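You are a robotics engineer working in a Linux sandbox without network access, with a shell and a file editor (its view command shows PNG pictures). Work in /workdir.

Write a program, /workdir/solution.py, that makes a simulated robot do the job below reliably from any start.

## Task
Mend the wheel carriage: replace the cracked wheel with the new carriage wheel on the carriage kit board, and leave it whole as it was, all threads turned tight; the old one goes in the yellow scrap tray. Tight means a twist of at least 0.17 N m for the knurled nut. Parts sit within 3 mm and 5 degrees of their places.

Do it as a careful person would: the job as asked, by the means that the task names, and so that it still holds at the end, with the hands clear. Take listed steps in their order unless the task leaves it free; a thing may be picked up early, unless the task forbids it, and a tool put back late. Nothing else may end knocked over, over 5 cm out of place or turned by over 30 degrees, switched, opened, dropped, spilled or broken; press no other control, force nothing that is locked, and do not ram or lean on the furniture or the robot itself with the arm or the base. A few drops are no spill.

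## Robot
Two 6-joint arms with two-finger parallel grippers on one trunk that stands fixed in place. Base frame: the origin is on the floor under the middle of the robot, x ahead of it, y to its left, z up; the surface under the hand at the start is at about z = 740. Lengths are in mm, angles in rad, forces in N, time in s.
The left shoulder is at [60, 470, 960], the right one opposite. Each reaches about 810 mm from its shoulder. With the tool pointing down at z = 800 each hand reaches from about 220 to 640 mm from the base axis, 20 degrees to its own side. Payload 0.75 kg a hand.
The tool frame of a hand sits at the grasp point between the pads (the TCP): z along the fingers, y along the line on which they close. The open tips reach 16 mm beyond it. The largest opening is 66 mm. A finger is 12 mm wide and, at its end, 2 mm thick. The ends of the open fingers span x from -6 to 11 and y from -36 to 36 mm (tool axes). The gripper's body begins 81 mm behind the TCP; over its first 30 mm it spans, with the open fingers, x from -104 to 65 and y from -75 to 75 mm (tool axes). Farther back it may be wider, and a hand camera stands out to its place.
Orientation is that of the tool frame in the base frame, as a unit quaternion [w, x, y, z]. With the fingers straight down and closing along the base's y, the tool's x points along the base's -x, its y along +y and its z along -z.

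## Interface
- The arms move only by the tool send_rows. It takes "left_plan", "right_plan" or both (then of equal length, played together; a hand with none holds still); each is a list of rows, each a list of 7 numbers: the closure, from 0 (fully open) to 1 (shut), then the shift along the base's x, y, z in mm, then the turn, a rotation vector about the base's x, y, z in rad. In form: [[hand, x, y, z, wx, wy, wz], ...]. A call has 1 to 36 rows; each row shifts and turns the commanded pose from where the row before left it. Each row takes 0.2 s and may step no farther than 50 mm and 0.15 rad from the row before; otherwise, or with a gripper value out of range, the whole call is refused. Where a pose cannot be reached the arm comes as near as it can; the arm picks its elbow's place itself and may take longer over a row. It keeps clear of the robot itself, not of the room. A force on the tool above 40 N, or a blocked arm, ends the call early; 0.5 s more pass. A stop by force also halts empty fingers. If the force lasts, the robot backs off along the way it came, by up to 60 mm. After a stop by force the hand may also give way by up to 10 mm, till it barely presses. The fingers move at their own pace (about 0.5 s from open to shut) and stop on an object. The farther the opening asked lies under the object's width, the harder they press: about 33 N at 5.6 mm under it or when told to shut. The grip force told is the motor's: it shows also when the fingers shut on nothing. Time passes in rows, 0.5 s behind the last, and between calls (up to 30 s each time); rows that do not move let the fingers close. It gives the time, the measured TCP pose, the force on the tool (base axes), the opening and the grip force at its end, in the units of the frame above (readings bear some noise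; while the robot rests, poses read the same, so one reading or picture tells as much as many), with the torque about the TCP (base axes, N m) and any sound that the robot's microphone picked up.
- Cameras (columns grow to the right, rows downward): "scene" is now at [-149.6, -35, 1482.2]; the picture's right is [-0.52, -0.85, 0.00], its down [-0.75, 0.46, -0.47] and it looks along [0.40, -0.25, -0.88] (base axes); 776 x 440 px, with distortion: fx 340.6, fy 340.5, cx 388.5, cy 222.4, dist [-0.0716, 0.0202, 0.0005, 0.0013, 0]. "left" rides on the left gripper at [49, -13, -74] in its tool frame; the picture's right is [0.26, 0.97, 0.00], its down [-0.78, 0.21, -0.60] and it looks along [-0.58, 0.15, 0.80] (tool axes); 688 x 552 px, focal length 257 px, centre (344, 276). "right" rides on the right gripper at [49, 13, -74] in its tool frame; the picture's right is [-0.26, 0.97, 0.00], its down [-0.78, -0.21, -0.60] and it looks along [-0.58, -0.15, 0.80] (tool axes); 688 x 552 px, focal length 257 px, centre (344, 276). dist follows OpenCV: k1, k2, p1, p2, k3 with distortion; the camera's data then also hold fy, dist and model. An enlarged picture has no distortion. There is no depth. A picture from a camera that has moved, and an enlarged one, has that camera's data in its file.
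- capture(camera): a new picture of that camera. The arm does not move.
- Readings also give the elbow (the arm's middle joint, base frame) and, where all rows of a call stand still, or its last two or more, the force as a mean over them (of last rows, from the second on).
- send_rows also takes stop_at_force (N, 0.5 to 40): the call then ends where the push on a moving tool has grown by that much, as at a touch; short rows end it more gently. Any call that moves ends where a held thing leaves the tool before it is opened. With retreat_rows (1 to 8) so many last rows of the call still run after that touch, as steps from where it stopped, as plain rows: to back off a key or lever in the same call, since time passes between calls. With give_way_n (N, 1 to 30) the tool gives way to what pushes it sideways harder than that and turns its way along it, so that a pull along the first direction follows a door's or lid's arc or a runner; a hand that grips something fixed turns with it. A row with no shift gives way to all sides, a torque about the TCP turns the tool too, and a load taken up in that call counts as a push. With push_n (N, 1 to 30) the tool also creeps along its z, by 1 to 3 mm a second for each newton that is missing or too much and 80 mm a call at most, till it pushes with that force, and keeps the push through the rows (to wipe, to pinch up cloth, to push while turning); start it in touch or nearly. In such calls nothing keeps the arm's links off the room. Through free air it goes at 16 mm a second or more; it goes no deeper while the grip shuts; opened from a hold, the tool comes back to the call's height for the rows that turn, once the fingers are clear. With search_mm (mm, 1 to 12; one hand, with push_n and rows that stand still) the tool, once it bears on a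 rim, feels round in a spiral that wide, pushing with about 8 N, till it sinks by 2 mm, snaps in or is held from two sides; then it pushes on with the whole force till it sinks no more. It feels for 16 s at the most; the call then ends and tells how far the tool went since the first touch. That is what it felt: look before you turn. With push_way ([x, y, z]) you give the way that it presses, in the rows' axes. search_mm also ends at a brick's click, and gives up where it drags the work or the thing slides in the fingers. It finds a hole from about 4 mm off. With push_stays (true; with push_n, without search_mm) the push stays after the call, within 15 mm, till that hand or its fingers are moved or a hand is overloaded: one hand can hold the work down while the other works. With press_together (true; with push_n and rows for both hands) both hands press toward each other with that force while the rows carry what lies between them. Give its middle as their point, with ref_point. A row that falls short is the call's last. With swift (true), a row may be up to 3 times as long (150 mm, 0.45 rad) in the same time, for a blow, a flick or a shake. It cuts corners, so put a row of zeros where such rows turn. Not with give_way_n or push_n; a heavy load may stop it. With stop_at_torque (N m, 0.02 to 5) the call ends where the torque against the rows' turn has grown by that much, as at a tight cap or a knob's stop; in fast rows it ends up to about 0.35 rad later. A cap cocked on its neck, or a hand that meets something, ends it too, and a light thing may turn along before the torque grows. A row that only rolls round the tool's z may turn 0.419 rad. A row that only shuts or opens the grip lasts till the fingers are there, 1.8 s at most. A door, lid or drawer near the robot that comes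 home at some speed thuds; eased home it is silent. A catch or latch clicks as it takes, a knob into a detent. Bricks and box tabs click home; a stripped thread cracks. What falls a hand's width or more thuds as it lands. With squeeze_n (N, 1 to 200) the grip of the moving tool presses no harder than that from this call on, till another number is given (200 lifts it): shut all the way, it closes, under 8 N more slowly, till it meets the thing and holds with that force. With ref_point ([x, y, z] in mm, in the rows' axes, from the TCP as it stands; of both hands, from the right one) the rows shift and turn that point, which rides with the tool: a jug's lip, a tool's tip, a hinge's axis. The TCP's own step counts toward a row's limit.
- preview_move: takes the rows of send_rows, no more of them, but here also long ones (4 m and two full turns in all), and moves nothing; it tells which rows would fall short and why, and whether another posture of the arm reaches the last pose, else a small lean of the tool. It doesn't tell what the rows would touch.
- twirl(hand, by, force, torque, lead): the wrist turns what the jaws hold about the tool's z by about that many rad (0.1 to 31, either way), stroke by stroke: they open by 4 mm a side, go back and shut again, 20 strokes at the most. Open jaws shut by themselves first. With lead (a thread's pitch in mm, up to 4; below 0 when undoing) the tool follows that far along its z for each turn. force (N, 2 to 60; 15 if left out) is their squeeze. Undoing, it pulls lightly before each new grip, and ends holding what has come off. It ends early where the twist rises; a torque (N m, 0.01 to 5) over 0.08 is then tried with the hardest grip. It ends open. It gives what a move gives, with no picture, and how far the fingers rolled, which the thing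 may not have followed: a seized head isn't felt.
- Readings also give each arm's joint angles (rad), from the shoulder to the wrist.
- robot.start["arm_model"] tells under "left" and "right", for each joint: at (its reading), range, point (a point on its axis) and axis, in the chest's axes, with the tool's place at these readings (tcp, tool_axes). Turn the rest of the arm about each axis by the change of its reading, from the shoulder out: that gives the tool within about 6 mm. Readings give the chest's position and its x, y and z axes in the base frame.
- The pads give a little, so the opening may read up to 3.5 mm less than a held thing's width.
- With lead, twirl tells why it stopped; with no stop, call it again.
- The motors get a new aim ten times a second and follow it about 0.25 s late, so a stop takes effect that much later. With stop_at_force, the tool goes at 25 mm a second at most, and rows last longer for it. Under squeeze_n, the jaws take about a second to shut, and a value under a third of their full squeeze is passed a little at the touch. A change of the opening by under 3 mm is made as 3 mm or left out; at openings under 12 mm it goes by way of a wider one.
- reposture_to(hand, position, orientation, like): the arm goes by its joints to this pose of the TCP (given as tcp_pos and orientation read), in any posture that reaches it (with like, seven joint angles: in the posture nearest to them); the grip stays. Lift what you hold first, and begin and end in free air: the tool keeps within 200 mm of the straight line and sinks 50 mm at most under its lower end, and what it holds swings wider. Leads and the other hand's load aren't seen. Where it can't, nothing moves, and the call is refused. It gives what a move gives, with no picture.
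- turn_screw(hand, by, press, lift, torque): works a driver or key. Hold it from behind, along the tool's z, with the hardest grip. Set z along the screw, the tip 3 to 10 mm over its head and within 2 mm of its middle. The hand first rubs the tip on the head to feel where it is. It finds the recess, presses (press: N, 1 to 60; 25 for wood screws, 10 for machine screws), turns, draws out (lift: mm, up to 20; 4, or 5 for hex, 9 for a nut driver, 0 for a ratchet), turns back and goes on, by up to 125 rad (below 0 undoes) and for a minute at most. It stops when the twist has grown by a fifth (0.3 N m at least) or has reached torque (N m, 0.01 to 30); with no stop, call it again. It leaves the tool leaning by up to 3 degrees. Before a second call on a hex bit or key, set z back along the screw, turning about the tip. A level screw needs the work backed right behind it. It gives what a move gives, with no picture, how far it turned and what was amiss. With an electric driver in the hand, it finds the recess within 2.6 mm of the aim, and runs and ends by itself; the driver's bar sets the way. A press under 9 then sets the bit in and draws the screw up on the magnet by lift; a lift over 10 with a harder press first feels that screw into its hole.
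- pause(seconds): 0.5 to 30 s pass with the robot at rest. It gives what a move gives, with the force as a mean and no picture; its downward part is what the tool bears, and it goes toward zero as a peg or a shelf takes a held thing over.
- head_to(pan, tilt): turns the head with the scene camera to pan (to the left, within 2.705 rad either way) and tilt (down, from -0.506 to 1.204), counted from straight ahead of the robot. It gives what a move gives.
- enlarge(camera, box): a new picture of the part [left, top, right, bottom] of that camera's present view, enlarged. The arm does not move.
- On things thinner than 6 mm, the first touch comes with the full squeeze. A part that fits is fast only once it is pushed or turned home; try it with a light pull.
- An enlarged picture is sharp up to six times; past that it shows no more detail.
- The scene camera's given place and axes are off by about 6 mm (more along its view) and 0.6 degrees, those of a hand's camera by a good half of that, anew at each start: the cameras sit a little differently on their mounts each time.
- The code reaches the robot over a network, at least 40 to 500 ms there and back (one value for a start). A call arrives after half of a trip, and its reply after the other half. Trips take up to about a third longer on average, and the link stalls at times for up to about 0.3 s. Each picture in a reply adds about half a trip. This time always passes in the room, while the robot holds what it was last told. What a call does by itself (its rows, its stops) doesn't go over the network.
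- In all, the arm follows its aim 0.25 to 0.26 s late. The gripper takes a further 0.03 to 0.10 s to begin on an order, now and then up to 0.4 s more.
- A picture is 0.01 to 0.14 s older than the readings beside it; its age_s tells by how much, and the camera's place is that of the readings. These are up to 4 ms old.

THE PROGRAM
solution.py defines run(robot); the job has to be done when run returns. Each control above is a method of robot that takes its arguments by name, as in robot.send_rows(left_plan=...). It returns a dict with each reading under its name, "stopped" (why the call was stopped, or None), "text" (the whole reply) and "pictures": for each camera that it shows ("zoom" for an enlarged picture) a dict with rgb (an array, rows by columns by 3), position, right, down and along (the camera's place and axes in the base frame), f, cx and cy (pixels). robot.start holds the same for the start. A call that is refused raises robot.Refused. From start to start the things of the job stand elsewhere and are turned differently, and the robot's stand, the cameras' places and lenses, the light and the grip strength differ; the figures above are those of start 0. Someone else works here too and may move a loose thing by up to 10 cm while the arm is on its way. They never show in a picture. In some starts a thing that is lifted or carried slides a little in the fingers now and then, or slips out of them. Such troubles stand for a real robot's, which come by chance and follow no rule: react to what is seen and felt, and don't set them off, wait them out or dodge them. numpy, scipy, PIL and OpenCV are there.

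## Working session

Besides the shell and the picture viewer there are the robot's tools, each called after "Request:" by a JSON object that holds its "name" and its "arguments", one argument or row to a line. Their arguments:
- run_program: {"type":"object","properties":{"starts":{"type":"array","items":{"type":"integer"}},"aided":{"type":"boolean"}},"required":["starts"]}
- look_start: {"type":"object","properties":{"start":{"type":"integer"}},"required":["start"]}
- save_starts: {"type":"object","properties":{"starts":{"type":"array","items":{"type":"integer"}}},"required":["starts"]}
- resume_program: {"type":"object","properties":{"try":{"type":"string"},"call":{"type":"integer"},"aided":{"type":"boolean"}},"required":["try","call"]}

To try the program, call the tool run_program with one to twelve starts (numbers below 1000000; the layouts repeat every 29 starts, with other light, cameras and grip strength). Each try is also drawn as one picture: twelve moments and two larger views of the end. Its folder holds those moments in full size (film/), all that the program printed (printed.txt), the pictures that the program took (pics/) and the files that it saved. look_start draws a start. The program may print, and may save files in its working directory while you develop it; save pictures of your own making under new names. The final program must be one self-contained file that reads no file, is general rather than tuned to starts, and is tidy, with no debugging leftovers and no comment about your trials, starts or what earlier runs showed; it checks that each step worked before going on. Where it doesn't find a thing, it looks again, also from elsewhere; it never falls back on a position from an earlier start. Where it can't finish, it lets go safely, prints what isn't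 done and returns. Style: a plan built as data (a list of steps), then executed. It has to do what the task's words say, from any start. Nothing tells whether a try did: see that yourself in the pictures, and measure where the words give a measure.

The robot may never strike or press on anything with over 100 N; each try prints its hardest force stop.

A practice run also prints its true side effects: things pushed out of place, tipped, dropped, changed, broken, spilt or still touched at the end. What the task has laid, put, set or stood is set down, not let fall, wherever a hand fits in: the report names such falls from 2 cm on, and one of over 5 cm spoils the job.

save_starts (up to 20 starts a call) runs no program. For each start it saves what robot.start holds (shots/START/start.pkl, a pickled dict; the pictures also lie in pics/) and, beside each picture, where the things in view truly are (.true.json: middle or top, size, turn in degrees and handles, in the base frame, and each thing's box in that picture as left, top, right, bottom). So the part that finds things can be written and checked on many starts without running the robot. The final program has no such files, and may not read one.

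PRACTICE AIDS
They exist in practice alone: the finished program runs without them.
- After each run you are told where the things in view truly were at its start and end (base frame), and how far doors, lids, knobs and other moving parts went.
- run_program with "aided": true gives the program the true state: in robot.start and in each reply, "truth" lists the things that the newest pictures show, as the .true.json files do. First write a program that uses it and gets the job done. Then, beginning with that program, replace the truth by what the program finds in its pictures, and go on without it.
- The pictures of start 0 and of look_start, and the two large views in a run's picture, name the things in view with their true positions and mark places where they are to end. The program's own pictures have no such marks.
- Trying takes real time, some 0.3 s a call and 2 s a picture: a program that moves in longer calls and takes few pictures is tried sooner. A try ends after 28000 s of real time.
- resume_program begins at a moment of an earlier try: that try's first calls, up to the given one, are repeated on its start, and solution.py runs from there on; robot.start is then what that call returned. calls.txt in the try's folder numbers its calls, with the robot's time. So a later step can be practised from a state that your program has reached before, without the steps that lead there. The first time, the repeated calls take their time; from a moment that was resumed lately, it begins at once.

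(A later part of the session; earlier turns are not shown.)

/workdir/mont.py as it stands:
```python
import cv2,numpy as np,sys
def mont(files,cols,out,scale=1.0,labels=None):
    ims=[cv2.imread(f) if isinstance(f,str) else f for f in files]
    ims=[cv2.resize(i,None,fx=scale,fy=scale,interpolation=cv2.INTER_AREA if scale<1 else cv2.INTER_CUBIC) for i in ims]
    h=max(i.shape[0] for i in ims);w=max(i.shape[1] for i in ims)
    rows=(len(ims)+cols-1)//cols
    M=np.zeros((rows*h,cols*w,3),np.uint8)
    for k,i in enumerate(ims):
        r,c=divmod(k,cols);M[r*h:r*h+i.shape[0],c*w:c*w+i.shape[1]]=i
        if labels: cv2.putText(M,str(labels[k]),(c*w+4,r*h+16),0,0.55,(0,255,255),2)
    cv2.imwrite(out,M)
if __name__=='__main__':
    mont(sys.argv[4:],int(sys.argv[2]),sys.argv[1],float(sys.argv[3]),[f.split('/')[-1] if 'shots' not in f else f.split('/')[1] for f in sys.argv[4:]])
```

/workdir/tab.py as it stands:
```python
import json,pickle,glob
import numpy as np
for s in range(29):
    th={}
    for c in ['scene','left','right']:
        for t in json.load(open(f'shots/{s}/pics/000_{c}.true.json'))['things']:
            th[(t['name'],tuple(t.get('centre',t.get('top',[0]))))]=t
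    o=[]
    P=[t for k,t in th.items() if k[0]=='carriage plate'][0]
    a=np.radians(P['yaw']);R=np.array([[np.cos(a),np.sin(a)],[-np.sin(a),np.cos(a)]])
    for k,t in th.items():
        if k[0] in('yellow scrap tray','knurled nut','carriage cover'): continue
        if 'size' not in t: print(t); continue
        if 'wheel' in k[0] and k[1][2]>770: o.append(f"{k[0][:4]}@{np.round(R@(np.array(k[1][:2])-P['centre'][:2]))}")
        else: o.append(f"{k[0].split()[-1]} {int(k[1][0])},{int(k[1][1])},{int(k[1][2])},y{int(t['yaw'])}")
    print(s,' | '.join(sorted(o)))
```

```bash
cd /workdir && cat vis.py && cat e4.py && python3 tab.py
```

```text
import numpy as np, cv2, json
from scipy.spatial.transform import Rotation as Rot
def rv(w): return Rot.from_rotvec(w).as_matrix()
def vr(R): return Rot.from_matrix(R).as_rotvec()
def pose(p=(0,0,0),R=None):
    T=np.eye(4); T[:3,3]=p
    if R is not None: T[:3,:3]=R
    return T
def inv(T): return pose(-T[:3,:3].T@T[:3,3],T[:3,:3].T)
def at(T,P): return np.asarray(P,float)@T[:3,:3].T+T[:3,3]
def rz(a): return rv([0,0,a])
class View:
    def __init__(s,p):
        s.rgb=np.asarray(p['rgb'])[...,:3]; s.f=p['f']; s.c=np.array([p['cx'],p['cy']])
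        s.T=pose(p['position'],Rot.from_matrix(np.array([p['right'],p['down'],p['along']]).T).as_matrix())
        s.img=cv2.GaussianBlur(s.rgb.astype(np.float32),(0,0),0.8)
    def px(s,Pc): return s.c-0.5+s.f*Pc[...,:2]/Pc[...,2:]
    def ray(s,uv):
        d=(np.asarray(uv,float)+0.5-s.c)/s.f
        return np.concatenate([d,np.ones(d.shape[:-1]+(1,))],-1)
def load(f):
    p=json.load(open(f[:-4]+'.json')); p['rgb']=cv2.imread(f)[...,::-1].copy(); return View(p)

RED=np.array([1,-1,0],np.float32); GREY=np.array([-1,0,1],np.float32); LIGHT=np.array([1,1,1],np.float32)/3
def box(x,y,z0,z1,c=(0,0)):
    return np.array([(c[0]+i*x,c[1]+j*y,z) for z in {z0,z1} for i in(-1,1) for j in(-1,1)],float)
def disc(r,z,c=(0,0),n=48):
    a=np.arange(n)*2*np.pi/n
    return np.c_[c[0]+r*np.cos(a),c[1]+r*np.sin(a),np.full(n,z)]
def hull(view,T,verts):
    uv=view.px(at(T,verts))
    idx=cv2.convexHull(uv.astype(np.float32),returnPoints=False)[:,0]
    return idx,uv[idx]
def outline(view,T,verts,step=4):
    idx,a=hull(view,T,verts); d=np.roll(a,-1,0)-a; ln=np.linalg.norm(d,axis=1)+1e-9; cum=np.cumsum(ln)
    s=np.arange(step/2,cum[-1],max(step,cum[-1]/500)); k=np.searchsorted(cum,s); fr=1-(cum[k]-s)/ln[k]
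    A=verts[idx]; P=A[k]+fr[:,None]*(np.roll(A,-1,0)-A)[k]
    n=np.c_[d[:,1],-d[:,0]][k]/ln[k,None]
    n*=np.sign(((a[k]-a.mean(0))*n).sum(1))[:,None]
    return P,n
def paint(mask,view,T,verts,grow):
    if at(T,verts)[:,2].min()<3: return
    pts=[np.round(np.clip(hull(view,T,verts)[1],-2e4,2e4)).astype(np.int32)]
    cv2.fillPoly(mask,pts,1); cv2.polylines(mask,pts,True,1,max(1,int(2*grow)))
def edges(view,uv,n,colour,reach):
    s=np.arange(-reach-2,reach+2.01,0.5); t=np.c_[-n[:,1],n[:,0]]; prof=0
    for o in(-1.5,0,1.5):
        g=(uv[:,None]+s[None,:,None]*n[:,None]+o*t[:,None]).astype(np.float32)
        prof=prof+cv2.remap(view.img,g[...,0],g[...,1],cv2.INTER_LINEAR,borderMode=cv2.BORDER_REPLICATE)@colour/3
    g=prof[:,:-6]-prof[:,6:]; s=s[3:-3]
    k=np.argmax((g*np.exp(-0.5*(s/reach)**2))[:,1:-1],1)+1; i=np.arange(len(k))
    a,b,c=g[i,k-1],g[i,k],g[i,k+1]
    return s[k]+0.5*np.clip(0.5*(a-c)/np.minimum(a-2*b+c,-1e-6),-1,1),b
def match(view,T,parts,blocked,reach,keep=None):
    mask=blocked.copy(); H,W=mask.shape; out=[]
    for ip,(verts,colour,solid) in enumerate(parts):
        if colour is not None and at(T,verts)[:,2].min()>3:
            P,n=outline(view,T,verts); uv=view.px(at(T,P)); ij=np.round(uv).astype(int)
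            ok=(ij[:,0]>2)&(ij[:,0]<W-3)&(ij[:,1]>2)&(ij[:,1]<H-3)
            ok[ok]=mask[ij[ok,1],ij[ok,0]]==0
            if keep: ok&=keep(P)
            if ok.any():
                P,n,uv=P[ok],n[ok],uv[ok]; off,st=edges(view,uv,n,colour,reach)
                w=np.clip(st/max(0.6*np.percentile(st,70),12),0,1)**2*(st>5)
                out.append(np.c_[P,n,uv+off[:,None]*n,w,np.full(len(w),ip)])
        if solid: paint(mask,view,T,verts,3+reach/3)
    return np.vstack(out) if out else np.zeros((0,9))
def fit(view,T0,parts,blocked,sigma,reaches,keep=None):
    T=T0.copy(); info=np.diag(1/np.array(sigma,float)**2)
    for reach in reaches:
        m=match(view,T,parts,blocked,reach,keep)
        if len(m)<12: return T,0,m,None
        P,n,q,w0=m[:,:3],m[:,3:5],m[:,5:7],m[:,7]
        for it in range(5):
            C=at(T,P); r=((view.px(C)-q)*n).sum(1)
            w=w0*np.clip(1-(r/max(1.8,reach*(1.2-0.17*it)))**2,0,1)**2/(4+reach**2/2)
            G=view.f/C[:,2:]*np.c_[n,-(n*C[:,:2]).sum(1)/C[:,2]]@T[:3,:3]
            J=np.c_[G,np.cross(P,G)]; D=inv(T0)@T
            A=(J.T*w)@J+info
            x=np.linalg.solve(A,-(J.T*w)@r-info@np.r_[D[:3,3],vr(D[:3,:3])])
            T=T@pose(x[:3],rv(x[3:]))
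    r=((view.px(at(T,P))-q)*n).sum(1)
    return T,float(np.mean((np.abs(r)<1.5)&(w0>0.2))),m,np.sqrt(np.diag(np.linalg.inv(A)))
def draw(view,T,m,k=1):
    im=cv2.resize(view.rgb[...,::-1].copy(),None,fx=k,fy=k,interpolation=cv2.INTER_CUBIC)
    if len(m):
        uv=view.px(at(T,m[:,:3])); r=((uv-m[:,5:7])*m[:,3:5]).sum(1)
        for u,e,w in zip(uv,r,m[:,7]): cv2.circle(im,tuple(np.round((u+.5)*k-.5).astype(int)),1,(0,255,0) if abs(e)<1.5 and w>.2 else (255,0,255),-1)
    return im
MOUNT={'left':pose([48.6,-12.9,-74.3],rv([-0.5438,-0.4185,1.2639])),'right':pose([48.6,12.9,-74.3],rv([-0.4487,-0.5821,1.7596]))}
FP=[8.64,-1.18,15.36,1.83,-13.56,15.77,17.15,-0.08,3.34]
def finger(gap,side,fp=None,back=-20):
    xa,xb,zt,th,xf,xo,yo,dg,yi=fp if fp is not None else FP
    tip=np.array([(xa,0,zt),(xb,0,zt),(xa,th,zt),(xb,th,zt)]); root=np.array([(xo,yi,-20),(xf,yi,-20),(xo,yo,-20),(xf,yo,-20)])
    V=np.vstack([tip,tip+(root-tip)*(zt-back)/(zt+20)])
    return (V+[0,gap/2+dg,0])*[1,side,1]
STUDS=[(-48,0),(48,0)]; PINS=[(0,-19.2),(-20,17.8),(20,17.8)]
def cover_parts():
    return [(box(14,7,33,47.5),None,True)]+[(disc(3.15,33,c,24),-RED,False) for c in PINS]+[(box(60,26,27,33),RED,True)]
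def nut_parts(c=(0,0),z=33):
    return [(disc(3.3,z+14,c,24),-LIGHT,False),(disc(11.7,z+14,c),GREY,False),(np.vstack([disc(12,z,c),disc(12,z+14,c)]),None,True)]
def plate_parts():
    return [(box(62,34,0,6),GREY,True)]
def finger_mask(view,Tct,gap):
    m=np.zeros(view.rgb.shape[:2],np.uint8)
    for s in(-1,1): paint(m,view,Tct,finger(gap,s,back=-50),4)
    return m
def eye(view,h,gap):
    parts=[(finger(gap,s),-LIGHT,True) for s in(-1,1)]; k=view.f/257
    return max([fit(view,inv(MOUNT[h])@pose(o),parts,np.zeros(view.rgb.shape[:2],np.uint8),[5,5,5,.002,.002,.002],[20*k,12*k,8,5,3],lambda P:P[:,2]>-15) for o in [(0,0,0),(0,4,0),(0,-4,0),(-3,0,5),(3,0,-5)]],key=lambda r:r[1])
def run(robot):
    d=Dev2(robot)
    P=d.thing('carriage plate')[0]; c=np.array(P['centre'])
    def shot(h,tag):
        T=d.pose(h); cam=T[0]+T[1]@[48.6,12.9*(1 if h=='right' else -1),-74.3]
        d.call('enlarge',tag,camera=h,box=[124,30,564,383])
    def hyst(h):
        q=d.qc(h); sg=np.array([1,1,-1,1,1,1])
        for a in(3,-3,3,-3):
            q0=d.qc(h); q1=q+a*np.array([6,12,12,6,6,6])*1e-3*sg
            d.qpath(h,[q0+(q1-q0)*k/4 for k in(1,2,3,4,4,4)],'hyst')
        d.qpath(h,[q],'back')
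    d.go('left',[250,330,1050])
    for h,sg in(('right',-1),('left',1)):
        S=np.array([60,470*sg]); u=c[:2]-S; r=np.linalg.norm(u); u/=r; t=np.array([-u[1],u[0]])
        p=S+u*min(r,560)
        a0=np.arctan2(u[1],u[0])
        d.go(h,[*p,880],down(a0)); d.dither(h); shot(h,'base')
        hyst(h)
        if h=='right':
            for a in(1.4,2.7,0,-1.4,-2.7,0):
                if a==0: d.go(h,R=down(a0),hold=0); continue
                d.go(h,R=down(a0+a),hold=0); d.dither(h,rep=1); shot(h,'roll')
        for dp in([*(-90*u),-30],[*(70*t-40*u),-30],[0,0,-40],[*(-30*u),60]):
            d.go(h,np.r_[p,880]+dp,hold=0); d.dither(h,rep=1); shot(h,'pos')
            if dp[2]==-30 and abs(np.dot(dp[:2],t))<1: hyst(h)
        d.go(h,[250,330*sg,1000])
    d.save()
0 board 412,-65,752,y-88 | crac@[ -0. -19.] | plate 438,-22,776,y-51 | tray 368,-298,765,y-124 | wheel 378,-207,766,y-88
1 board 501,10,752,y-86 | crac@[  1. -18.] | plate 435,79,776,y-114 | tray 536,-224,765,y-86 | wheel 470,-133,766,y-86
2 board 402,-8,752,y-88 | crac@[  1. -19.] | plate 373,9,776,y-110 | tray 352,-234,765,y-62 | wheel 366,-149,766,y-88
3 board 414,-31,752,y-90 | crac@[  0. -18.] | leaflet 676,-143,873,y-90 | plate 426,53,776,y-79 | tray 283,-137,765,y-80 | wheel 374,-171,766,y-90
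4 board 454,-89,752,y-87 | crac@[  0. -19.] | plate 391,8,776,y-97 | tray 342,-153,765,y-90 | wheel 423,-231,766,y-87
5 board 454,-48,752,y-90 | crac@[  0. -20.] | leaflet 738,-108,873,y-90 | plate 465,54,776,y-105 | tray 538,-92,765,y48 | wheel 413,-188,766,y-90
6 board 409,-50,752,y-90 | crac@[  0. -19.] | leaflet 676,-145,873,y-89 | plate 463,82,776,y-116 | tray 454,-213,765,y-98 | wheel 369,-190,766,y-90
7 board 412,-22,752,y-93 | crac@[ -0. -20.] | leaflet 709,-150,873,y-94 | plate 465,-54,776,y-59 | tray 304,-29,765,y-30 | wheel 366,-160,766,y-93
8 board 405,-17,752,y-86 | carr@[-20.  18.] | crac@[ -0. -19.] | leaflet 723,-77,873,y-95 | plate 373,-61,776,y-46 | tray 353,-248,765,y-14 | wheel 374,-160,766,y-86
9 board 390,-81,752,y-91 | crac@[  0. -18.] | leaflet 694,32,873,y-84 | plate 442,41,776,y-97 | tray 428,-216,765,y-122 | wheel 347,-220,766,y-91
{'name': 'microfibre cloth', 'centre': [605.0, -609.0, 762.0], 'corners': [[700.0, -624.0, 744.0], [665.0, -501.0, 741.0], [553.0, -566.0, 750.0], [566.0, -686.0, 741.0]], 'top_z': 798.0, 'own_corners': [[598.0, -582.0, 741.0], [566.0, -686.0, 741.0], [697.0, -631.0, 741.0], [665.0, -501.0, 741.0]], 'lies_open': 0.21, 'box': [182, 291, 299, 342]}
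10 board 412,-100,752,y-88 | crac@[ -0. -18.] | leaflet 704,52,873,y-91 | plate 486,-191,776,y-92 | tray 341,-122,765,y120 | wheel 377,-242,766,y-88
11 board 408,-35,752,y-91 | carr@[-20.  18.] | carr@[20. 18.] | crac@[  1. -19.] | leaflet 704,-132,873,y-84 | plate 391,81,776,y-46 | tray 414,-92,765,y64 | wheel 365,-175,766,y-91
{'name': 'microfibre cloth', 'centre': [605.0, -609.0, 762.0], 'corners': [[700.0, -624.0, 744.0], [665.0, -502.0, 741.0], [553.0, -566.0, 750.0], [566.0, -686.0, 741.0]], 'top_z': 798.0, 'own_corners': [[598.0, -583.0, 741.0], [566.0, -686.0, 741.0], [697.0, -632.0, 741.0], [665.0, -502.0, 741.0]], 'lies_open': 0.21, 'box': [157, 274, 280, 341]}
12 board 406,-53,752,y-91 | crac@[  0. -20.] | leaflet 706,-29,873,y-90 | plate 462,-64,776,y-76 | tray 328,-274,765,y23 | wheel 362,-192,766,y-91
13 board 433,-52,752,y-94 | carr@[-20.  18.] | carr@[20. 18.] | crac@[  0. -19.] | plate 473,60,776,y-48 | tray 327,-69,765,y147 | wheel 383,-189,766,y-94
14 board 416,-46,752,y-90 | crac@[  1. -19.] | plate 469,57,776,y-92 | tray 286,-167,765,y86 | wheel 377,-186,766,y-90
15 board 395,2,752,y-85 | crac@[  0. -19.] | plate 416,91,776,y-116 | tray 446,-82,765,y-49 | wheel 367,-141,766,y-85
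{'name': 'microfibre cloth', 'centre': [605.0, -609.0, 762.0], 'corners': [[700.0, -624.0, 744.0], [665.0, -501.0, 741.0], [553.0, -566.0, 750.0], [566.0, -686.0, 741.0]], 'top_z': 798.0, 'own_corners': [[598.0, -582.0, 741.0], [566.0, -686.0, 741.0], [697.0, -631.0, 741.0], [665.0, -501.0, 741.0]], 'lies_open': 0.21, 'box': [242, 293, 337, 354]}
16 board 406,-111,752,y-89 | carr@[-20.  18.] | carr@[19. 18.] | crac@[ -0. -19.] | leaflet 701,57,873,y-82 | plate 335,-125,776,y-80 | tray 482,-238,765,y64 | wheel 369,-252,766,y-89
17 board 484,-50,752,y-90 | crac@[  0. -19.] | plate 407,-53,776,y-91 | tray 576,-6,765,y-4 | wheel 443,-189,766,y-90
18 board 433,-66,752,y-86 | crac@[  1. -19.] | plate 463,75,776,y-110 | tray 344,-46,765,y-90 | wheel 402,-209,766,y-86
19 board 489,-79,752,y-86 | crac@[  0. -20.] | plate 465,-57,776,y-105 | tray 476,-292,765,y-84 | wheel 458,-222,766,y-86
20 board 407,-52,752,y-87 | crac@[ -0. -18.] | plate 412,6,776,y-48 | tray 504,-129,765,y-114 | wheel 374,-194,766,y-87
21 board 375,-85,752,y-91 | carr@[-20.  17.] | carr@[20. 18.] | crac@[  0. -19.] | leaflet 669,-65,873,y-80 | plate 420,-6,776,y-146 | tray 324,-308,765,y-111 | wheel 332,-224,766,y-91
22 board 407,-66,752,y-89 | crac@[  0. -19.] | plate 413,-24,776,y-103 | tray 484,-165,765,y74 | wheel 368,-206,766,y-89
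23 board 417,-73,752,y-91 | crac@[ -0. -19.] | plate 436,-18,776,y-147 | tray 472,-217,765,y-1 | wheel 375,-212,766,y-91
24 board 436,-48,752,y-88 | crac@[ -1. -19.] | plate 367,-11,776,y-65 | tray 535,-126,765,y135 | wheel 401,-190,766,y-88
25 board 450,-21,752,y-91 | crac@[  1. -19.] | plate 379,45,776,y-86 | tray 512,-112,765,y148 | wheel 406,-160,766,y-91
26 board 390,-34,752,y-86 | crac@[ -0. -19.] | plate 376,-31,776,y-90 | tray 477,-155,765,y-87 | wheel 359,-176,766,y-86
27 board 414,-44,752,y-89 | crac@[ -0. -18.] | plate 463,62,776,y-45 | tray 429,-95,765,y23 | wheel 377,-184,766,y-89
28 board 398,-10,752,y-88 | carr@[-20.  18.] | carr@[20. 18.] | crac@[  0. -19.] | plate 389,-55,776,y-123 | tray 425,-244,765,y-88 | wheel 362,-151,766,y-88
```

View /workdir/start0/pics/000_scene.png

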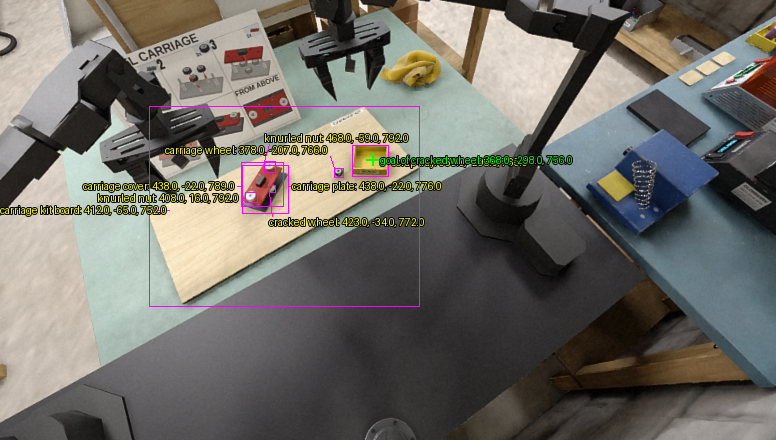

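```bash
cd /workdir && ls runs runs/007_start26 runs/007_start26/pics v && cat shots/0/pics/*scene*.true.json | head -c 5000; ls shots/0 shots/0/pics
```

```text
runs:
003_start0
004_start26
005_start26
006_start26
007_start2
007_start25
007_start26
007_start4

runs/007_start26:
calls.txt
film
film.png
log.pkl
pics
printed.txt
solution.py

runs/007_start26/pics:
000_left.json
000_left.png
000_right.json
000_right.png
000_scene.json
000_scene.png
005_zoom.json
005_zoom.png
016_zoom.json
016_zoom.png
020_zoom.json
020_zoom.png
026_zoom.json
026_zoom.png
030_zoom.json
030_zoom.png
035_zoom.json
035_zoom.png
046_zoom.json
046_zoom.png
050_zoom.json
050_zoom.png
054_zoom.json
054_zoom.png
059_zoom.json
059_zoom.png
069_zoom.json
069_zoom.png
080_zoom.json
080_zoom.png
083_zoom.json
083_zoom.png
087_zoom.json
087_zoom.png

v:
004_zoom.png
005_zoom.png
a.png
b.png
{"time_s": 0.0, "things": [{"name": "carriage plate", "centre": [438.0, -22.0, 776.0], "size": [124.0, 68.0, 48.0], "yaw": -51.0, "tilt": 0, "foot_top_z": [752.0, 800.0], "box": [242, 165, 288, 213]}, {"name": "carriage wheel", "centre": [378.0, -207.0, 766.0], "size": [24.0, 24.0, 11.0], "yaw": -88.0, "tilt": 0, "foot_top_z": [760.0, 771.0], "box": [334, 168, 343, 177]}, {"name": "carriage cover", "centre": [438.0, -22.0, 789.0], "size": [120.0, 52.0, 21.0], "yaw": -51.0, "tilt": 0, "foot_top_z": [779.0, 800.0], "box": [241, 162, 283, 206]}, {"name": "knurled nut", "centre": [408.0, 16.0, 792.0], "size": [24.0, 24.0, 14.0], "yaw": -51.0, "tilt": 0, "foot_top_z": [785.0, 799.0], "box": [245, 192, 257, 202]}, {"name": "knurled nut", "centre": [468.0, -59.0, 792.0], "size": [24.0, 24.0, 14.0], "yaw": -51.0, "tilt": 0, "foot_top_z": [785.0, 799.0], "box": [264, 161, 275, 172]}, {"name": "cracked wheel", "centre": [423.0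, -34.0, 772.0], "size": [24.0, 24.0, 11.0], "yaw": -51.0, "tilt": 0, "foot_top_z": [767.0, 778.0], "box": [269, 185, 275, 192]}, {"name": "yellow scrap tray", "top": [368.0, -298.0, 756.0], "size": [80.0, 70.0], "yaw": -124.0}, {"name": "scrap tray", "centre": [368.0, -298.0, 765.0], "size": [90.0, 80.0, 26.0], "yaw": -124.0, "tilt": 0, "foot_top_z": [752.0, 778.0], "box": [352, 145, 388, 176]}, {"name": "carriage kit board", "centre": [412.0, -65.0, 752.0], "size": [660.0, 280.0, 25.0], "yaw": -88.0, "tilt": 0, "foot_top_z": [740.0, 765.0], "box": [149, 106, 419, 306]}]}shots/0:
pics
start.pkl

shots/0/pics:
000_left.json
000_left.png
000_left.true.json
000_right.json
000_right.png
000_right.true.json
000_scene.json
000_scene.png
000_scene.true.json
```

```bash
cd /workdir && python3 mont.py v/a.png 2 1 runs/007_start26/pics/005_zoom.png runs/007_start26/pics/054_zoom.png runs/007_start26/pics/016_zoom.png runs/007_start26/pics/069_zoom.png; ls runs/006_start26/pics runs/004_start26/pics runs/003_start0/pics; cat runs/006_start26/calls.txt | head -50
```

```text
runs/003_start0/pics:
000_left.json
000_left.png
000_right.json
000_right.png
000_scene.json
000_scene.png
003_scene.json
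003_scene.png
004_zoom.json
004_zoom.png
005_zoom.json
005_zoom.png

runs/004_start26/pics:
000_left.json
000_left.png
000_right.json
000_right.png
000_scene.json
000_scene.png
004_right.json
004_right.png
006_right.json
006_right.png
008_right.json
008_right.png
010_zoom.json
010_zoom.png
012_right.json
012_right.png
013_zoom.json
013_zoom.png
014_scene.json
014_scene.png
015_zoom.json
015_zoom.png
017_right.json
017_right.png
018_zoom.json
018_zoom.png
021_right.json
021_right.png
022_zoom.json
022_zoom.png
026_right.json
026_right.png
027_zoom.json
027_zoom.png

runs/006_start26/pics:
000_left.json
000_left.png
000_right.json
000_right.png
000_scene.json
000_scene.png
016_right.json
016_right.png
023_zoom.json
023_zoom.png
026_right.json
026_right.png
029_right.json
029_right.png
032_right.json
032_right.png
1 3.1 s send_rows
2 7.6 s send_rows
3 10.5 s send_rows
4 15.0 s send_rows
5 16.1 s send_rows
6 20.6 s send_rows
7 21.6 s send_rows
8 26.1 s send_rows
9 29.0 s send_rows
10 31.9 s send_rows
11 32.4 s capture
12 33.6 s send_rows
13 38.1 s send_rows
14 39.2 s send_rows
15 43.7 s send_rows
16 44.0 s enlarge
17 56.3 s twirl
18 56.7 s capture
19 85.6 s twirl
20 86.0 s capture
21 142.7 s twirl
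22 143.1 s capture
```

View /workdir/v/a.png

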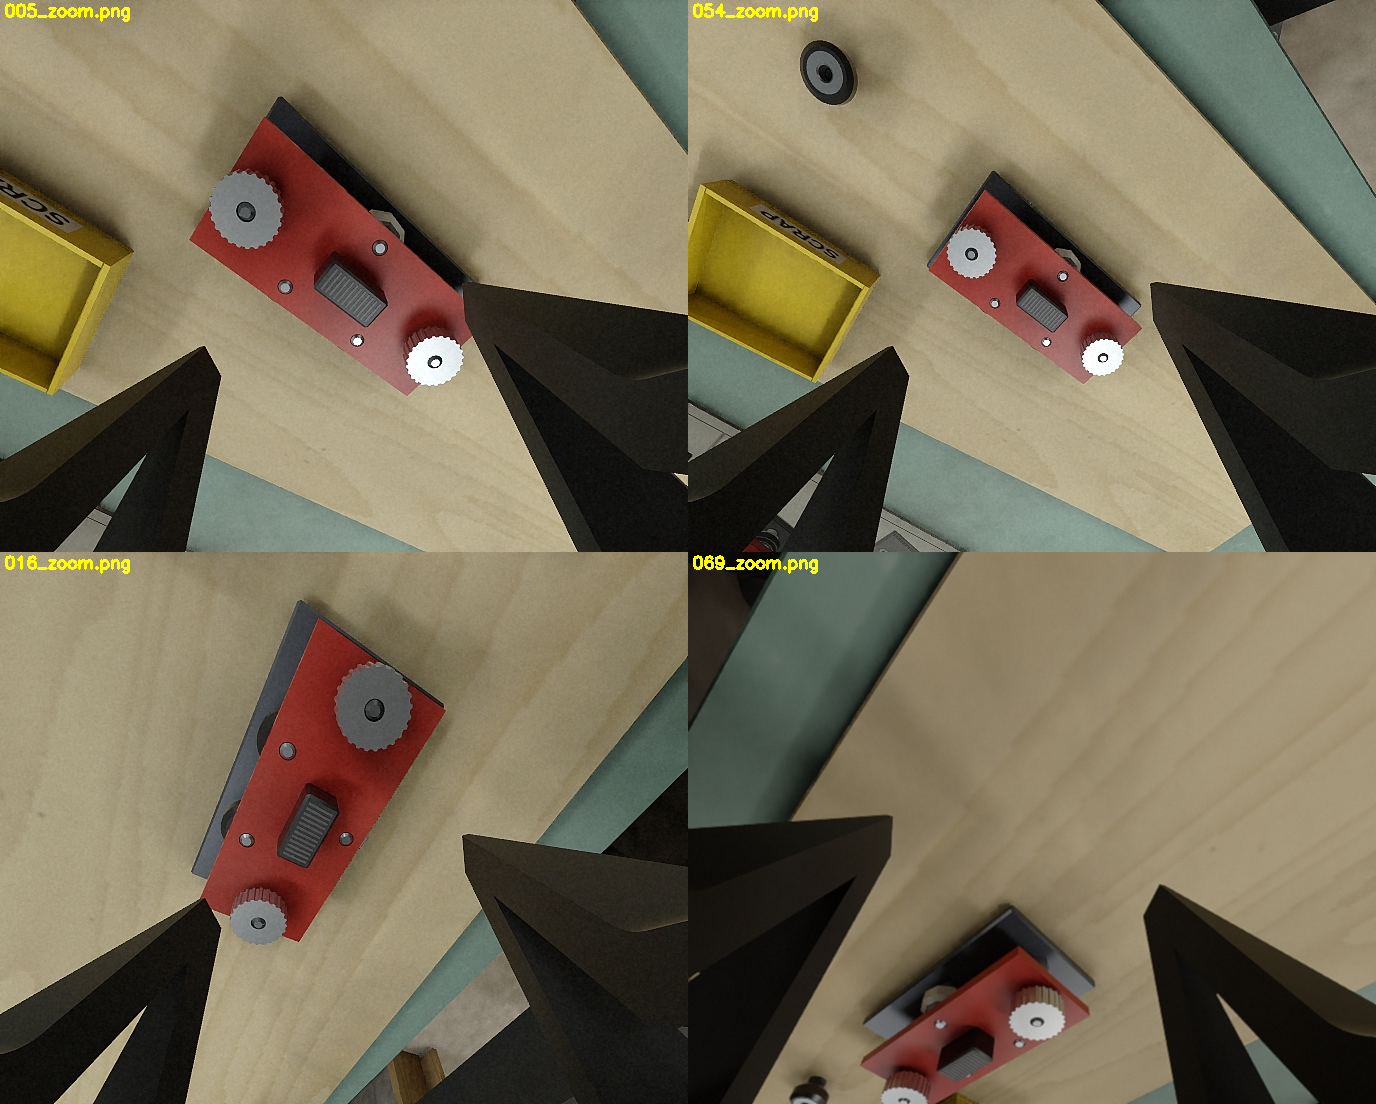

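```bash
cd /workdir && python3 mont.py v/a.png 2 1 runs/003_start0/pics/004_zoom.png runs/003_start0/pics/005_zoom.png runs/004_start26/pics/022_zoom.png runs/006_start26/pics/023_zoom.png; cat runs/006_start26/printed.txt | tail -30; cat e3.py
```

```text
2 dither t 7.6 r p [ 349.7 -228.3 1038.2] p-cmd [ 0.1 -0.1 -1.2] rot [-0.11  0.46  0.23] F [1.2, -0.3, -0.2] T [-0.06, 0.0, -0.05] gap 66.0 0.0 
3  t 10.5 r p [374.7 -79.5 849.5] p-cmd [-2.6 -5.9 -1.7] rot [-0.64  0.38  0.03] F [-3.5, -6.8, 0.4] T [-0.06, 0.08, 0.05] gap 42.9 0.1 
4 dither t 15.0 r p [374.  -77.2 844.8] p-cmd [-3.3 -3.6 -6.4] rot [-0.76  0.38  0.14] F [0.0, 0.9, -0.6] T [-0.03, -0.03, 0.03] gap 42.9 0.0 
     err [-3.4 -3.5 -5.2]
5  t 16.1 r p [375.4 -73.6 833.6] p-cmd [-5.3 -3.5 -2.8] rot [-0.71  0.19  0.09] F [-5.0, -5.2, 1.0] T [-0.02, 0.04, -0.08] gap 42.9 0.0 
6 dither t 20.6 r p [378.4 -74.2 830.8] p-cmd [-2.3 -4.1 -5.6] rot [-0.6   0.18  0.21] F [-2.9, -3.4, -1.0] T [0.02, 0.04, 0.0] gap 42.9 0.1 
     err [ 1.  -0.5  0.8]
7  t 21.6 r p [377.8 -74.9 830.6] p-cmd [-1.9 -5.3 -5. ] rot [-0.77  0.11  0.26] F [-3.2, -4.4, 0.8] T [0.06, 0.02, 0.07] gap 42.9 0.1 
8 dither t 26.1 r p [377.8 -72.7 828.5] p-cmd [-1.9 -3.1 -7.1] rot [-0.78  0.22  0.38] F [0.0, 1.1, -0.8] T [-0.01, -0.01, 0.04] gap 42.9 0.1 
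     err [ 0.4  1.  -1.5]
9 fast t 29.0 r p [377.6 -72.8 828. ] p-cmd [-2.1 -3.2 -7.6] rot [-0.89  0.22  0.26] F [3.2, 3.5, -1.2] T [-0.09, 0.02, -0.01] gap 42.9 0.1 
10 fast t 31.9 r p [377.1 -72.3 828.2] p-cmd [-2.6 -2.7 -7.4] rot [-0.77  0.22  0.26] F [1.4, 2.0, -1.5] T [0.06, -0.04, -0.02] gap 42.9 0.0 
12  t 33.6 r p [379.2 -69.7 820.2] p-cmd [-0.8  1.3  2.8] rot [-0.04 -0.43  0.34] F [0.0, 1.3, 2.2] T [-0.05, 0.04, -0.01] gap 42.9 0.0 
13 dither t 38.1 r p [378.  -73.9 810.3] p-cmd [-2.  -2.9 -7.1] rot [-0.6   0.03  0.21] F [2.4, 2.4, -0.5] T [-0.03, -0.01, -0.02] gap 42.9 0.0 
     err [ 0.6 -0.2  0.3]
14  t 39.2 r p [378.7 -73.4 810.1] p-cmd [-0.7 -2.6 -1. ] rot [-0.32 -0.39  0.16] F [-0.2, -0.5, 1.0] T [-0.01, 0.01, 0.03] gap 42.9 0.0 
15 dither t 43.7 r p [376.5 -74.2 805.6] p-cmd [-2.9 -3.4 -5.5] rot [-0.67  0.18  0.26] F [-0.4, -0.9, -0.4] T [-0.07, 0.0, 0.01] gap 42.9 0.0 
     err [-0.9 -0.5  1.6]
17 twirl t 56.3 r p [370.9 -71.8 806. ] p-cmd [-8.5 -1.  -5.1] rot [-11.23  -2.73 171.18] F [-1.3, -2.1, 0.9] T [0.02, -0.07, -0.08] gap 37.2 0.1 
   TXT: fingers rolled: -3.002 | strokes: 2
[('carriage plate', [375.0, -33.0, 776.0], -91.0), ('knurled nut', [376.0, 15.0, 792.0], -91.0), ('knurled nut', [375.0, -81.0, 792.0], 68.0)]
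[('carriage plate', [375.0, -33.0, 776.0], -91.0), ('knurled nut', [376.0, 15.0, 792.0], -91.0), ('knurled nut', [375.0, -81.0, 792.0], 68.0)]
19 twirl t 85.6 r p [369.2 -72.6 806.7] p-cmd [-10.2  -1.8  -4.4] rot [ -9.48  -2.48 161.92] F [-0.2, 1.6, 0.2] T [-0.03, 0.0, -0.01] gap 37.2 0.1 
   TXT: fingers rolled: -3.002 | strokes: 3
[('carriage plate', [374.0, -34.0, 776.0], -92.0), ('knurled nut', [376.0, 14.0, 792.0], -92.0), ('knurled nut', [372.0, -82.0, 793.0], -124.0)]
[('carriage plate', [374.0, -34.0, 776.0], -92.0), ('knurled nut', [376.0, 14.0, 792.0], -92.0), ('knurled nut', [372.0, -82.0, 793.0], -124.0)]
21 twirl t 142.7 r p [371.  -69.7 807.8] p-cmd [-8.4  1.1 -3.3] rot [ -5.87  -0.63 103.79] F [0.5, 1.0, 0.2] T [-0.06, 0.05, -0.04] gap 66.0 0.1 
   TXT: fingers rolled: -3.002 | strokes: 4
[('carriage plate', [375.0, -35.0, 776.0], -91.0), ('knurled nut', [376.0, 13.0, 792.0], -91.0), ('knurled nut', [374.0, -83.0, 793.0], 87.0)]
[('carriage plate', [375.0, -35.0, 776.0], -91.0), ('knurled nut', [376.0, 13.0, 792.0], -91.0), ('knurled nut', [374.0, -83.0, 793.0], 87.0)]
def run(robot):
    d=Dev2(robot)
    h='right'
    d.go('left',[250,330,1050])
    E=rv(np.radians([-0.52,3.82,0.4])); off=np.array([-1.4,-5.3,0])
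    R=E.T@down(0)
    d.dither(h)
    d.to(h,[376,-79,850]-off,R,g=0.35)
    d.to(h,[376,-79,830]-off,R)
    d.to(h,[376,-79,830]-off,R)
    d.dither(h,rep=1,tag='fast')
    d.dither(h,rep=1,tag='fast')
    d.call('capture',camera=h)
    d.to(h,[376,-79,810]-off,R)
    d.to(h,[376,-79,804]-off,R)
    d.call('enlarge',camera=h,box=[194,106,494,346])
    for i in range(3):
        r=d.call('twirl',hand=h,by=-3,force=15,lead=-1); d.show(h,'twirl'); d.extra(r); print([(t['name'],t['centre'],t['yaw']) for t in r['truth'] if 'nut' in t['name'] or 'plate' in t['name']])
        r=d.call('capture',camera=h); print([(t['name'],t['centre'],t['yaw']) for t in r['truth'] if 'nut' in t['name'] or 'plate' in t['name']])
    d.save()
```

View /workdir/v/a.png

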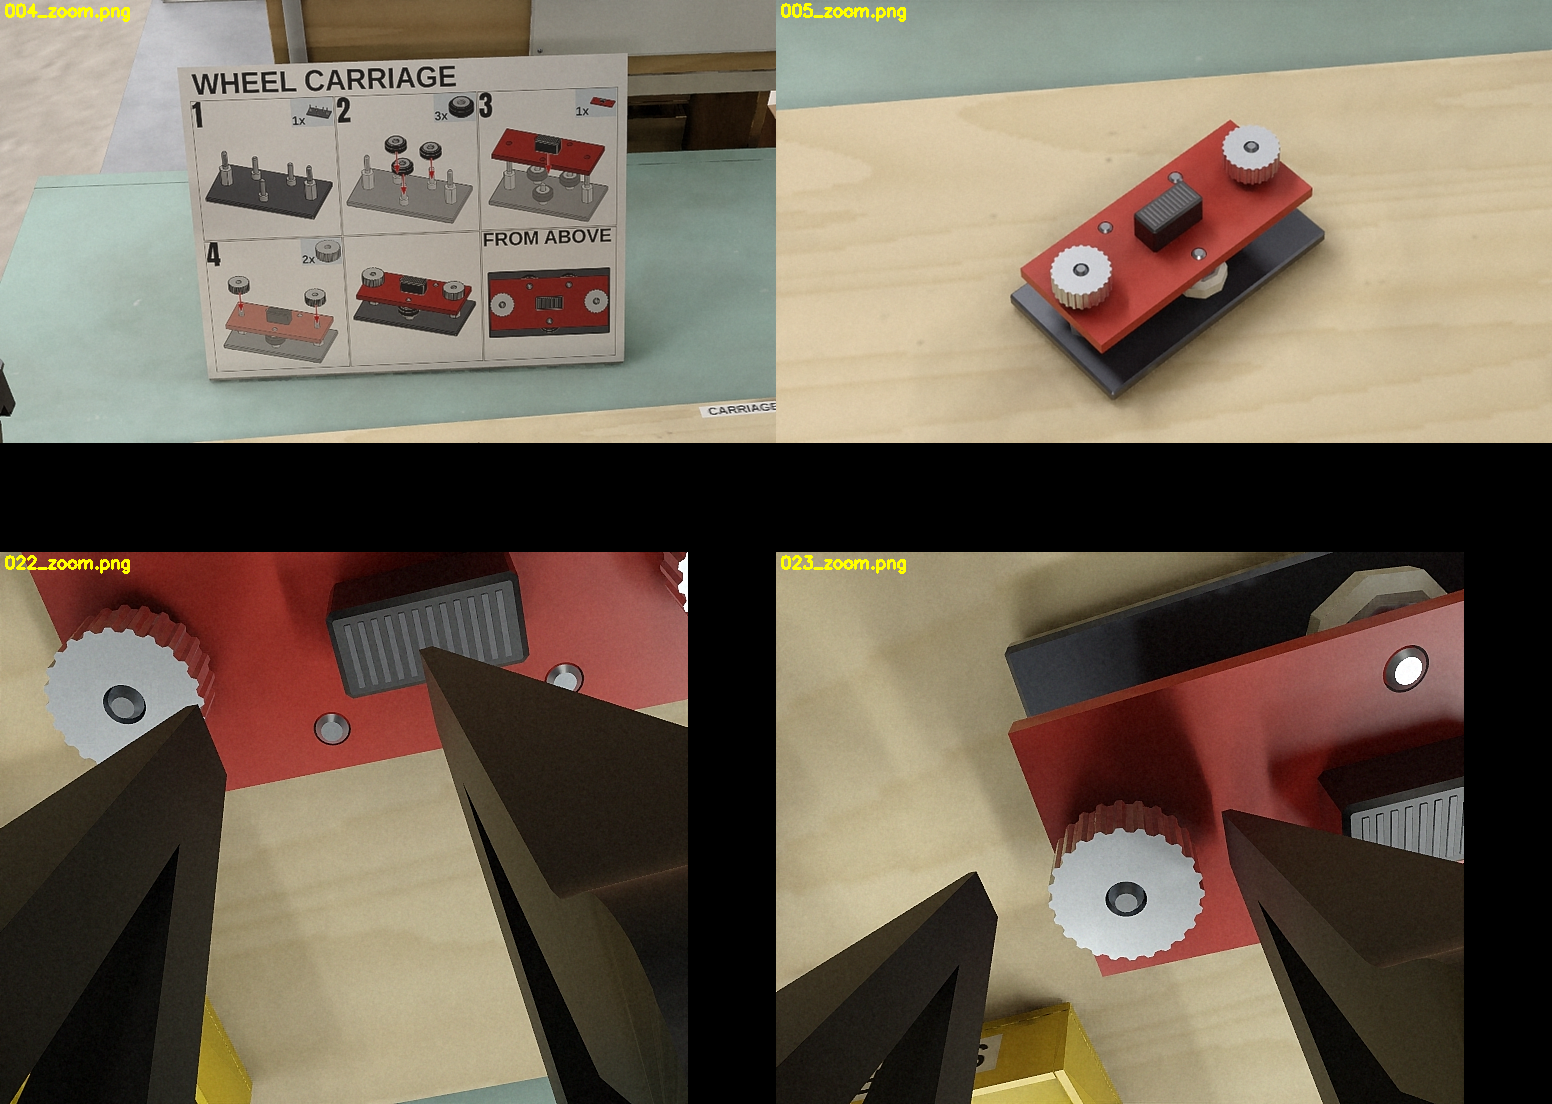

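```bash
mkdir -p /workdir/src && cd /workdir && cat > src/a_head.py <<'EOF'
"""Mend the wheel carriage: undo its nuts, lift the cover, swap the cracked wheel, close it again.

Lengths are in mm, angles in rad, poses are 4 x 4 matrices in the base frame.
"""
import cv2
import numpy as np
from scipy.spatial.transform import Rotation


class Trouble(Exception):
    """A step did not work out."""


# ---------------------------------------------------------------- poses

def turn(vector):
    return Rotation.from_rotvec(vector).as_matrix()


def turn_of(matrix):
    return Rotation.from_matrix(matrix).as_rotvec()


def pose(place=(0, 0, 0), axes=np.eye(3)):
    matrix = np.eye(4)
    matrix[:3, :3], matrix[:3, 3] = axes, place
    return matrix


def level(place, yaw=0.0):
    return pose(place, turn([0, 0, yaw]))


def inverse(frame):
    return pose(-frame[:3, :3].T @ frame[:3, 3], frame[:3, :3].T)


def at(frame, points):
    return np.asarray(points, float) @ frame[:3, :3].T + frame[:3, 3]


def raised(frame, height):
    return pose((0, 0, height)) @ frame


def yaw_of(frame):
    return np.arctan2(frame[1, 0], frame[0, 0])


def tilt_of(frame):
    return np.arccos(min(1.0, abs(frame[2, 2])))


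def wrap(angle):
    return (angle + np.pi) % (2 * np.pi) - np.pi


def norm(vector):
    return np.linalg.norm(vector, axis=-1)


def pointing_down(place, yaw):
    """Tool pose with the fingers straight down and the camera's side toward yaw."""
    return pose(place, turn([0, 0, yaw]) @ np.diag([1.0, -1.0, -1.0]))

EOF
cat > src/b_arm.py <<'EOF'

# ---------------------------------------------------------------- arms

JOINTS = [0, 1, 3, 4, 5, 6]
FRICTION = np.array([4.5, 13.0, 9.5, 2.5, 2.5, 4.5]) * 1e-3
STIFFNESS = np.array([60.0, 90.0, 110.0, 30.0, 30.0, 15.0])
FULL_GAP = 66.0


class Arm:
    """One arm, steered by its joints so that their sag and friction can be allowed for."""

    def __init__(self, robot, side):
        self.robot, self.side = robot, side
        start = robot.start
        model = start["arm_model"][side]
        chest = pose(start["chest position"], np.array(start["chest axes"]).T)
        self.zero = np.array(model["at"])[JOINTS]
        self.pivots = at(chest, model["point"])[JOINTS]
        self.axes = (np.array(model["axis"]) @ chest[:3, :3].T)[JOINTS]
        self.axes /= norm(self.axes)[:, None]
        self.home = chest @ pose(model["tcp"], turn(turn_of(np.array(model["tool_axes"]).T)))
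        self.shoulder = self.pivots[1]
        self.skew, self.shift = np.eye(3), np.zeros(3)
        self.opening = FULL_GAP
        self.read(start)
        self.aim = self.joints.copy()
        self.drag = np.c_[np.zeros(6), FRICTION]
        self.doubt = np.array([np.diag([f * f, 0.04 * f * f]) for f in FRICTION])

    def forward(self, joints):
        frame, axes, pivots = np.eye(4), [], []
        for axis, pivot, angle in zip(self.axes, self.pivots, joints - self.zero):
            axes.append(frame[:3, :3] @ axis)
            pivots.append(at(frame, pivot))
            spin = turn(axis * angle)
            frame = frame @ pose(pivot - spin @ pivot, spin)
        tool = frame @ self.home
        return tool, np.vstack([np.cross(axes, tool[:3, 3] - pivots).T, np.transpose(axes)])

    def solve(self, goal, seed):
        joints = seed.copy()
        for _ in range(60):
            tool, jacobian = self.forward(joints)
            miss = np.r_[goal[:3, 3] - tool[:3, 3], turn_of(goal[:3, :3] @ tool[:3, :3].T)]
            if norm(miss[:3]) < 1e-3 and norm(miss[3:]) < 1e-5:
                return joints
            step = np.linalg.solve(jacobian, miss)
            joints += step * min(1.0, 0.3 / np.abs(step).max())
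        raise Trouble(f"the {self.side} arm does not reach {goal[:3, 3].round()}")

    def read(self, reply):
        value = lambda name: np.array(reply[f"{self.side}_{name}"], float)
        axes = Rotation.from_quat(np.roll(value("orientation"), -1)).as_matrix()
        self.told = pose(value("tcp_pos"), axes)
        self.joints = self.solve(self.told, value("joint angles")[JOINTS])
        self.gap = float(value("finger_gap"))
        self.force, self.torque = value("wrist_force"), value("torque")

    @property
    def tool(self):
        """The true pose of the tool, as far as the hand's camera has shown it."""
        return pose(self.told[:3, 3] + self.shift, self.skew @ self.told[:3, :3])

    def joints_for(self, goal):
        told = pose(goal[:3, 3] - self.shift, self.skew.T @ goal[:3, :3])
        joints = self.solve(told, self.joints)
        joints[5] = wrap(joints[5])
        return joints

    def send(self, aims, **options):
        """Play joint aims, one a row."""
        for first in range(0, len(aims), 36):
            rows, last = [], self.forward(self.aim)[0]
            for self.aim in aims[first:first + 36]:
                frame = self.forward(self.aim)[0]
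                shift, spin = frame[:3, 3] - last[:3, 3], turn_of(frame[:3, :3] @ last[:3, :3].T)
                rows.append([float(x) for x in (1 - self.opening / FULL_GAP, *shift, *spin)])
                last = frame
            reply = self.robot.send_rows(**{self.side + "_plan": rows}, **options)
            self.read(reply)
            if reply["stopped"]:
                raise Trouble(f"the {self.side} arm was stopped: {reply['stopped']}")
        return reply

    def path_to(self, goal, pace):
        """Joint values along the straight line to goal, at most pace mm apart."""
        end = self.joints_for(goal)
        here, there = self.told[:3, 3], self.forward(end)[0][:3, 3]
        count = int(max(norm(there - here) / pace, np.abs(end - self.joints).max() / 0.07)) + 1
        path = []
        for part in np.linspace(0, 1, count + 1):
            joints = self.joints + part * (end - self.joints)
            path.append(self.solve(pose(here + part * (there - here), self.forward(joints)[0][:3, :3]), joints))
        return np.array(path)

    def glide(self, goal, pace=25.0, free=True):
        """Go straight to goal, with each joint's aim led by its friction, and come to rest unstrained."""
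        path = self.path_to(goal, pace)
        sag, friction = self.drag.T
        ways = np.sign(np.diff(path, axis=0)) * (np.ptp(path, axis=0) > 3e-4)
        aims = list(path[1:] + sag + ways * friction)
        edge = aims[-1]
        self.send([path[0] + sag + 0.8 * ways[0] * friction, *aims, edge, edge, path[-1] + sag])
        if free:
            self.learn(path, ways[-1], edge)

    def learn(self, path, ways, edge):
        """Update each joint's sag and friction from where it stopped."""
        travel = np.abs(path[-1] - path[0])
        for j, way in enumerate(ways):
            self.doubt[j] += np.diag([1.0, 0.2]) * FRICTION[j] ** 2 * (0.001 + (3 * travel[:3].max()) ** 2)
            seen = np.array([1.0, way])
            surprise = edge[j] - self.joints[j] - seen @ self.drag[j]
            if way and (travel[j] > 2e-3 or surprise * way < 0 or travel[j] > 5e-4):
                gain = self.doubt[j] @ seen / (seen @ self.doubt[j] @ seen + 6e-4 ** 2)
                self.drag[j] += gain * surprise
                self.doubt[j] -= np.outer(gain, seen @ self.doubt[j])
        self.drag[:, 1] = np.clip(self.drag[:, 1], 0.4 * FRICTION, 2 * FRICTION)

EOF
cat > dev.py <<'EOF'

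import pickle, time
np.set_printoptions(precision=2,suppress=True,linewidth=220)
class Spy:
    def __init__(s,robot):
        s._r=robot; s.start=robot.start; s.Refused=robot.Refused; s.log=[]; s.n=0; s.last=robot.start; s.truth={}; s.f=open('dev.txt','w'); s.note(robot.start)
    def note(s,r):
        if 'truth' in r: s.things=r['truth']
    def thing(s,name): return [t for t in s.things if t['name']==name]
    def say(s,*a):
        print(s.n,'t%.0f'%s.last['time_s'],*a,file=s.f,flush=True)
    def __getattr__(s,name):
        def call(**k):
            r=getattr(s._r,name)(**k); s.n+=1; s.note(r)
            if 'left_tcp_pos' in r: s.last=r
            e={a:b for a,b in r.items() if a!='pictures'}; e.update(call=name,n=s.n,args=k,last={a:b for a,b in s.last.items() if a not in('pictures','arm_model')}); s.log.append(e)
            keys=('time_s','left_','right_','left joints','right joints','chest','head')
            x=' | '.join(l for l in r['text'].split('\n') if l.strip() and not l.startswith(keys))
            if x and name not in('enlarge','capture'): s.say('   TXT',name,x[:400])
            return r
        return call
    def save(s): pickle.dump(s.log,open('log.pkl','wb'))
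EOF
cat > e5.py <<'EOF'
def run(robot):
    robot=Spy(robot)
    a=Arm(robot,'right'); b=Arm(robot,'left')
    def show(tag,goal):
        J=a.forward(a.joints)[1].copy(); J[:3]/=1000
        tau=J.T@np.r_[a.force,a.torque]
        robot.say(tag,'err',a.tool[:3,3]-goal[:3,3],'deg',np.degrees(turn_of(a.tool[:3,:3]@goal[:3,:3].T)),'dq',(a.joints-a.joints_for(goal))*1e3,'sag',a.drag[:,0]*1e3,'fr',a.drag[:,1]*1e3,'sagF',(a.aim-a.joints+tau/STIFFNESS)*1e3)
    def wobble():
        for d in(-2.5,2.5,-2.5,0):
            q0=a.joints.copy(); p0=a.tool[:3,3]; n=int(abs(d-a.aim[5])/.41)+1
            a.send([a.aim+np.r_[0,0,0,0,0,(d-a.aim[5])*k/n] for k in range(1,n+1)])
            robot.say('roll',d,'dq',(a.joints-q0)*1e3,'dp',a.tool[:3,3]-p0,'T',a.torque)
    try:
        b.glide(pointing_down([250,380,1000],np.pi))
        G=pointing_down([380,-100,900],np.pi+.8)
        a.glide(G); show('far',G); a.glide(G); show('again',G)
        wobble()
        r=robot.reposture_to(hand='right',position=[380,-100,900],orientation=[float(x) for x in np.roll(Rotation.from_matrix(G[:3,:3]).as_quat(),1)],like=list(robot.last['right_joint angles']))
        a.read(r); a.aim=a.joints_for(G); show('repost',G)
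        wobble()
        a.doubt[:,0,0]+=FRICTION**2
        for p in ([380,-100,880],[380,-100,880],[380,-100,860],[380,-100,870],[382,-100,870],[382,-101,870],[382,-101,850],[382,-101,845],[430,-60,850],[430,-60,850],[430,-60,835],[430,-60,845],[429,-60.5,845],[429,-60.5,840],[330,-200,860],[330,-200,860],[330,-200,840],[330,-200,850]):
            G=pointing_down(p,np.pi+.8); a.glide(G,pace=25 if norm(p-a.tool[:3,3])>30 else 5); show(str(p),G)
        a.read(robot.pause(seconds=10)); show('pause',G)
    finally: robot.save()
EOF
cat src/a_head.py src/b_arm.py dev.py e5.py > solution.py; python3 -c "import solution"
```

```text
(no output)
```

Request:
{"name": "run_program", "arguments": {
  "starts": [26],
  "aided": true
}}

```text
start 26: the program ran to its end; ended at 88 s after 31 calls; force stops 0; side effects: none; picture: runs/008_start26/film.png
truly, at the start (base frame, mm): carriage plate middle [376.0, -31.0, 776.0], turned -90.0 degrees; carriage wheel middle [359.0, -176.0, 766.0], turned -86.0 degrees; carriage cover middle [376.0, -31.0, 789.0], turned -90.0 degrees; knurled nut middle [376.0, 17.0, 792.0], turned -90.0 degrees; knurled nut middle [376.0, -79.0, 792.0], turned -90.0 degrees; cracked wheel middle [357.0, -31.0, 772.0], turned -90.0 degrees; yellow scrap tray top [477.0, -155.0, 756.0], turned -87.0 degrees; scrap tray middle [477.0, -155.0, 765.0], turned -87.0 degrees; carriage kit board middle [390.0, -34.0, 752.0], turned -86.0 degrees
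truly, at the end (base frame, mm): carriage plate middle [376.0, -31.0, 776.0], turned -90.0 degrees; carriage wheel middle [359.0, -176.0, 766.0], turned -86.0 degrees; carriage cover middle [376.0, -31.0, 789.0], turned -90.0 degrees; knurled nut middle [376.0, 17.0, 792.0], turned -90.0 degrees; knurled nut middle [376.0, -79.0, 792.0], turned -90.0 degrees; cracked wheel middle [357.0, -31.0, 772.0], turned -90.0 degrees; yellow scrap tray top [477.0, -155.0, 756.0], turned -87.0 degrees; scrap tray middle [477.0, -155.0, 765.0], turned -87.0 degrees; carriage kit board middle [390.0, -34.0, 752.0], turned -86.0 degrees; leaflet middle [724.0, -86.0, 873.0], turned -96.0 degrees
```

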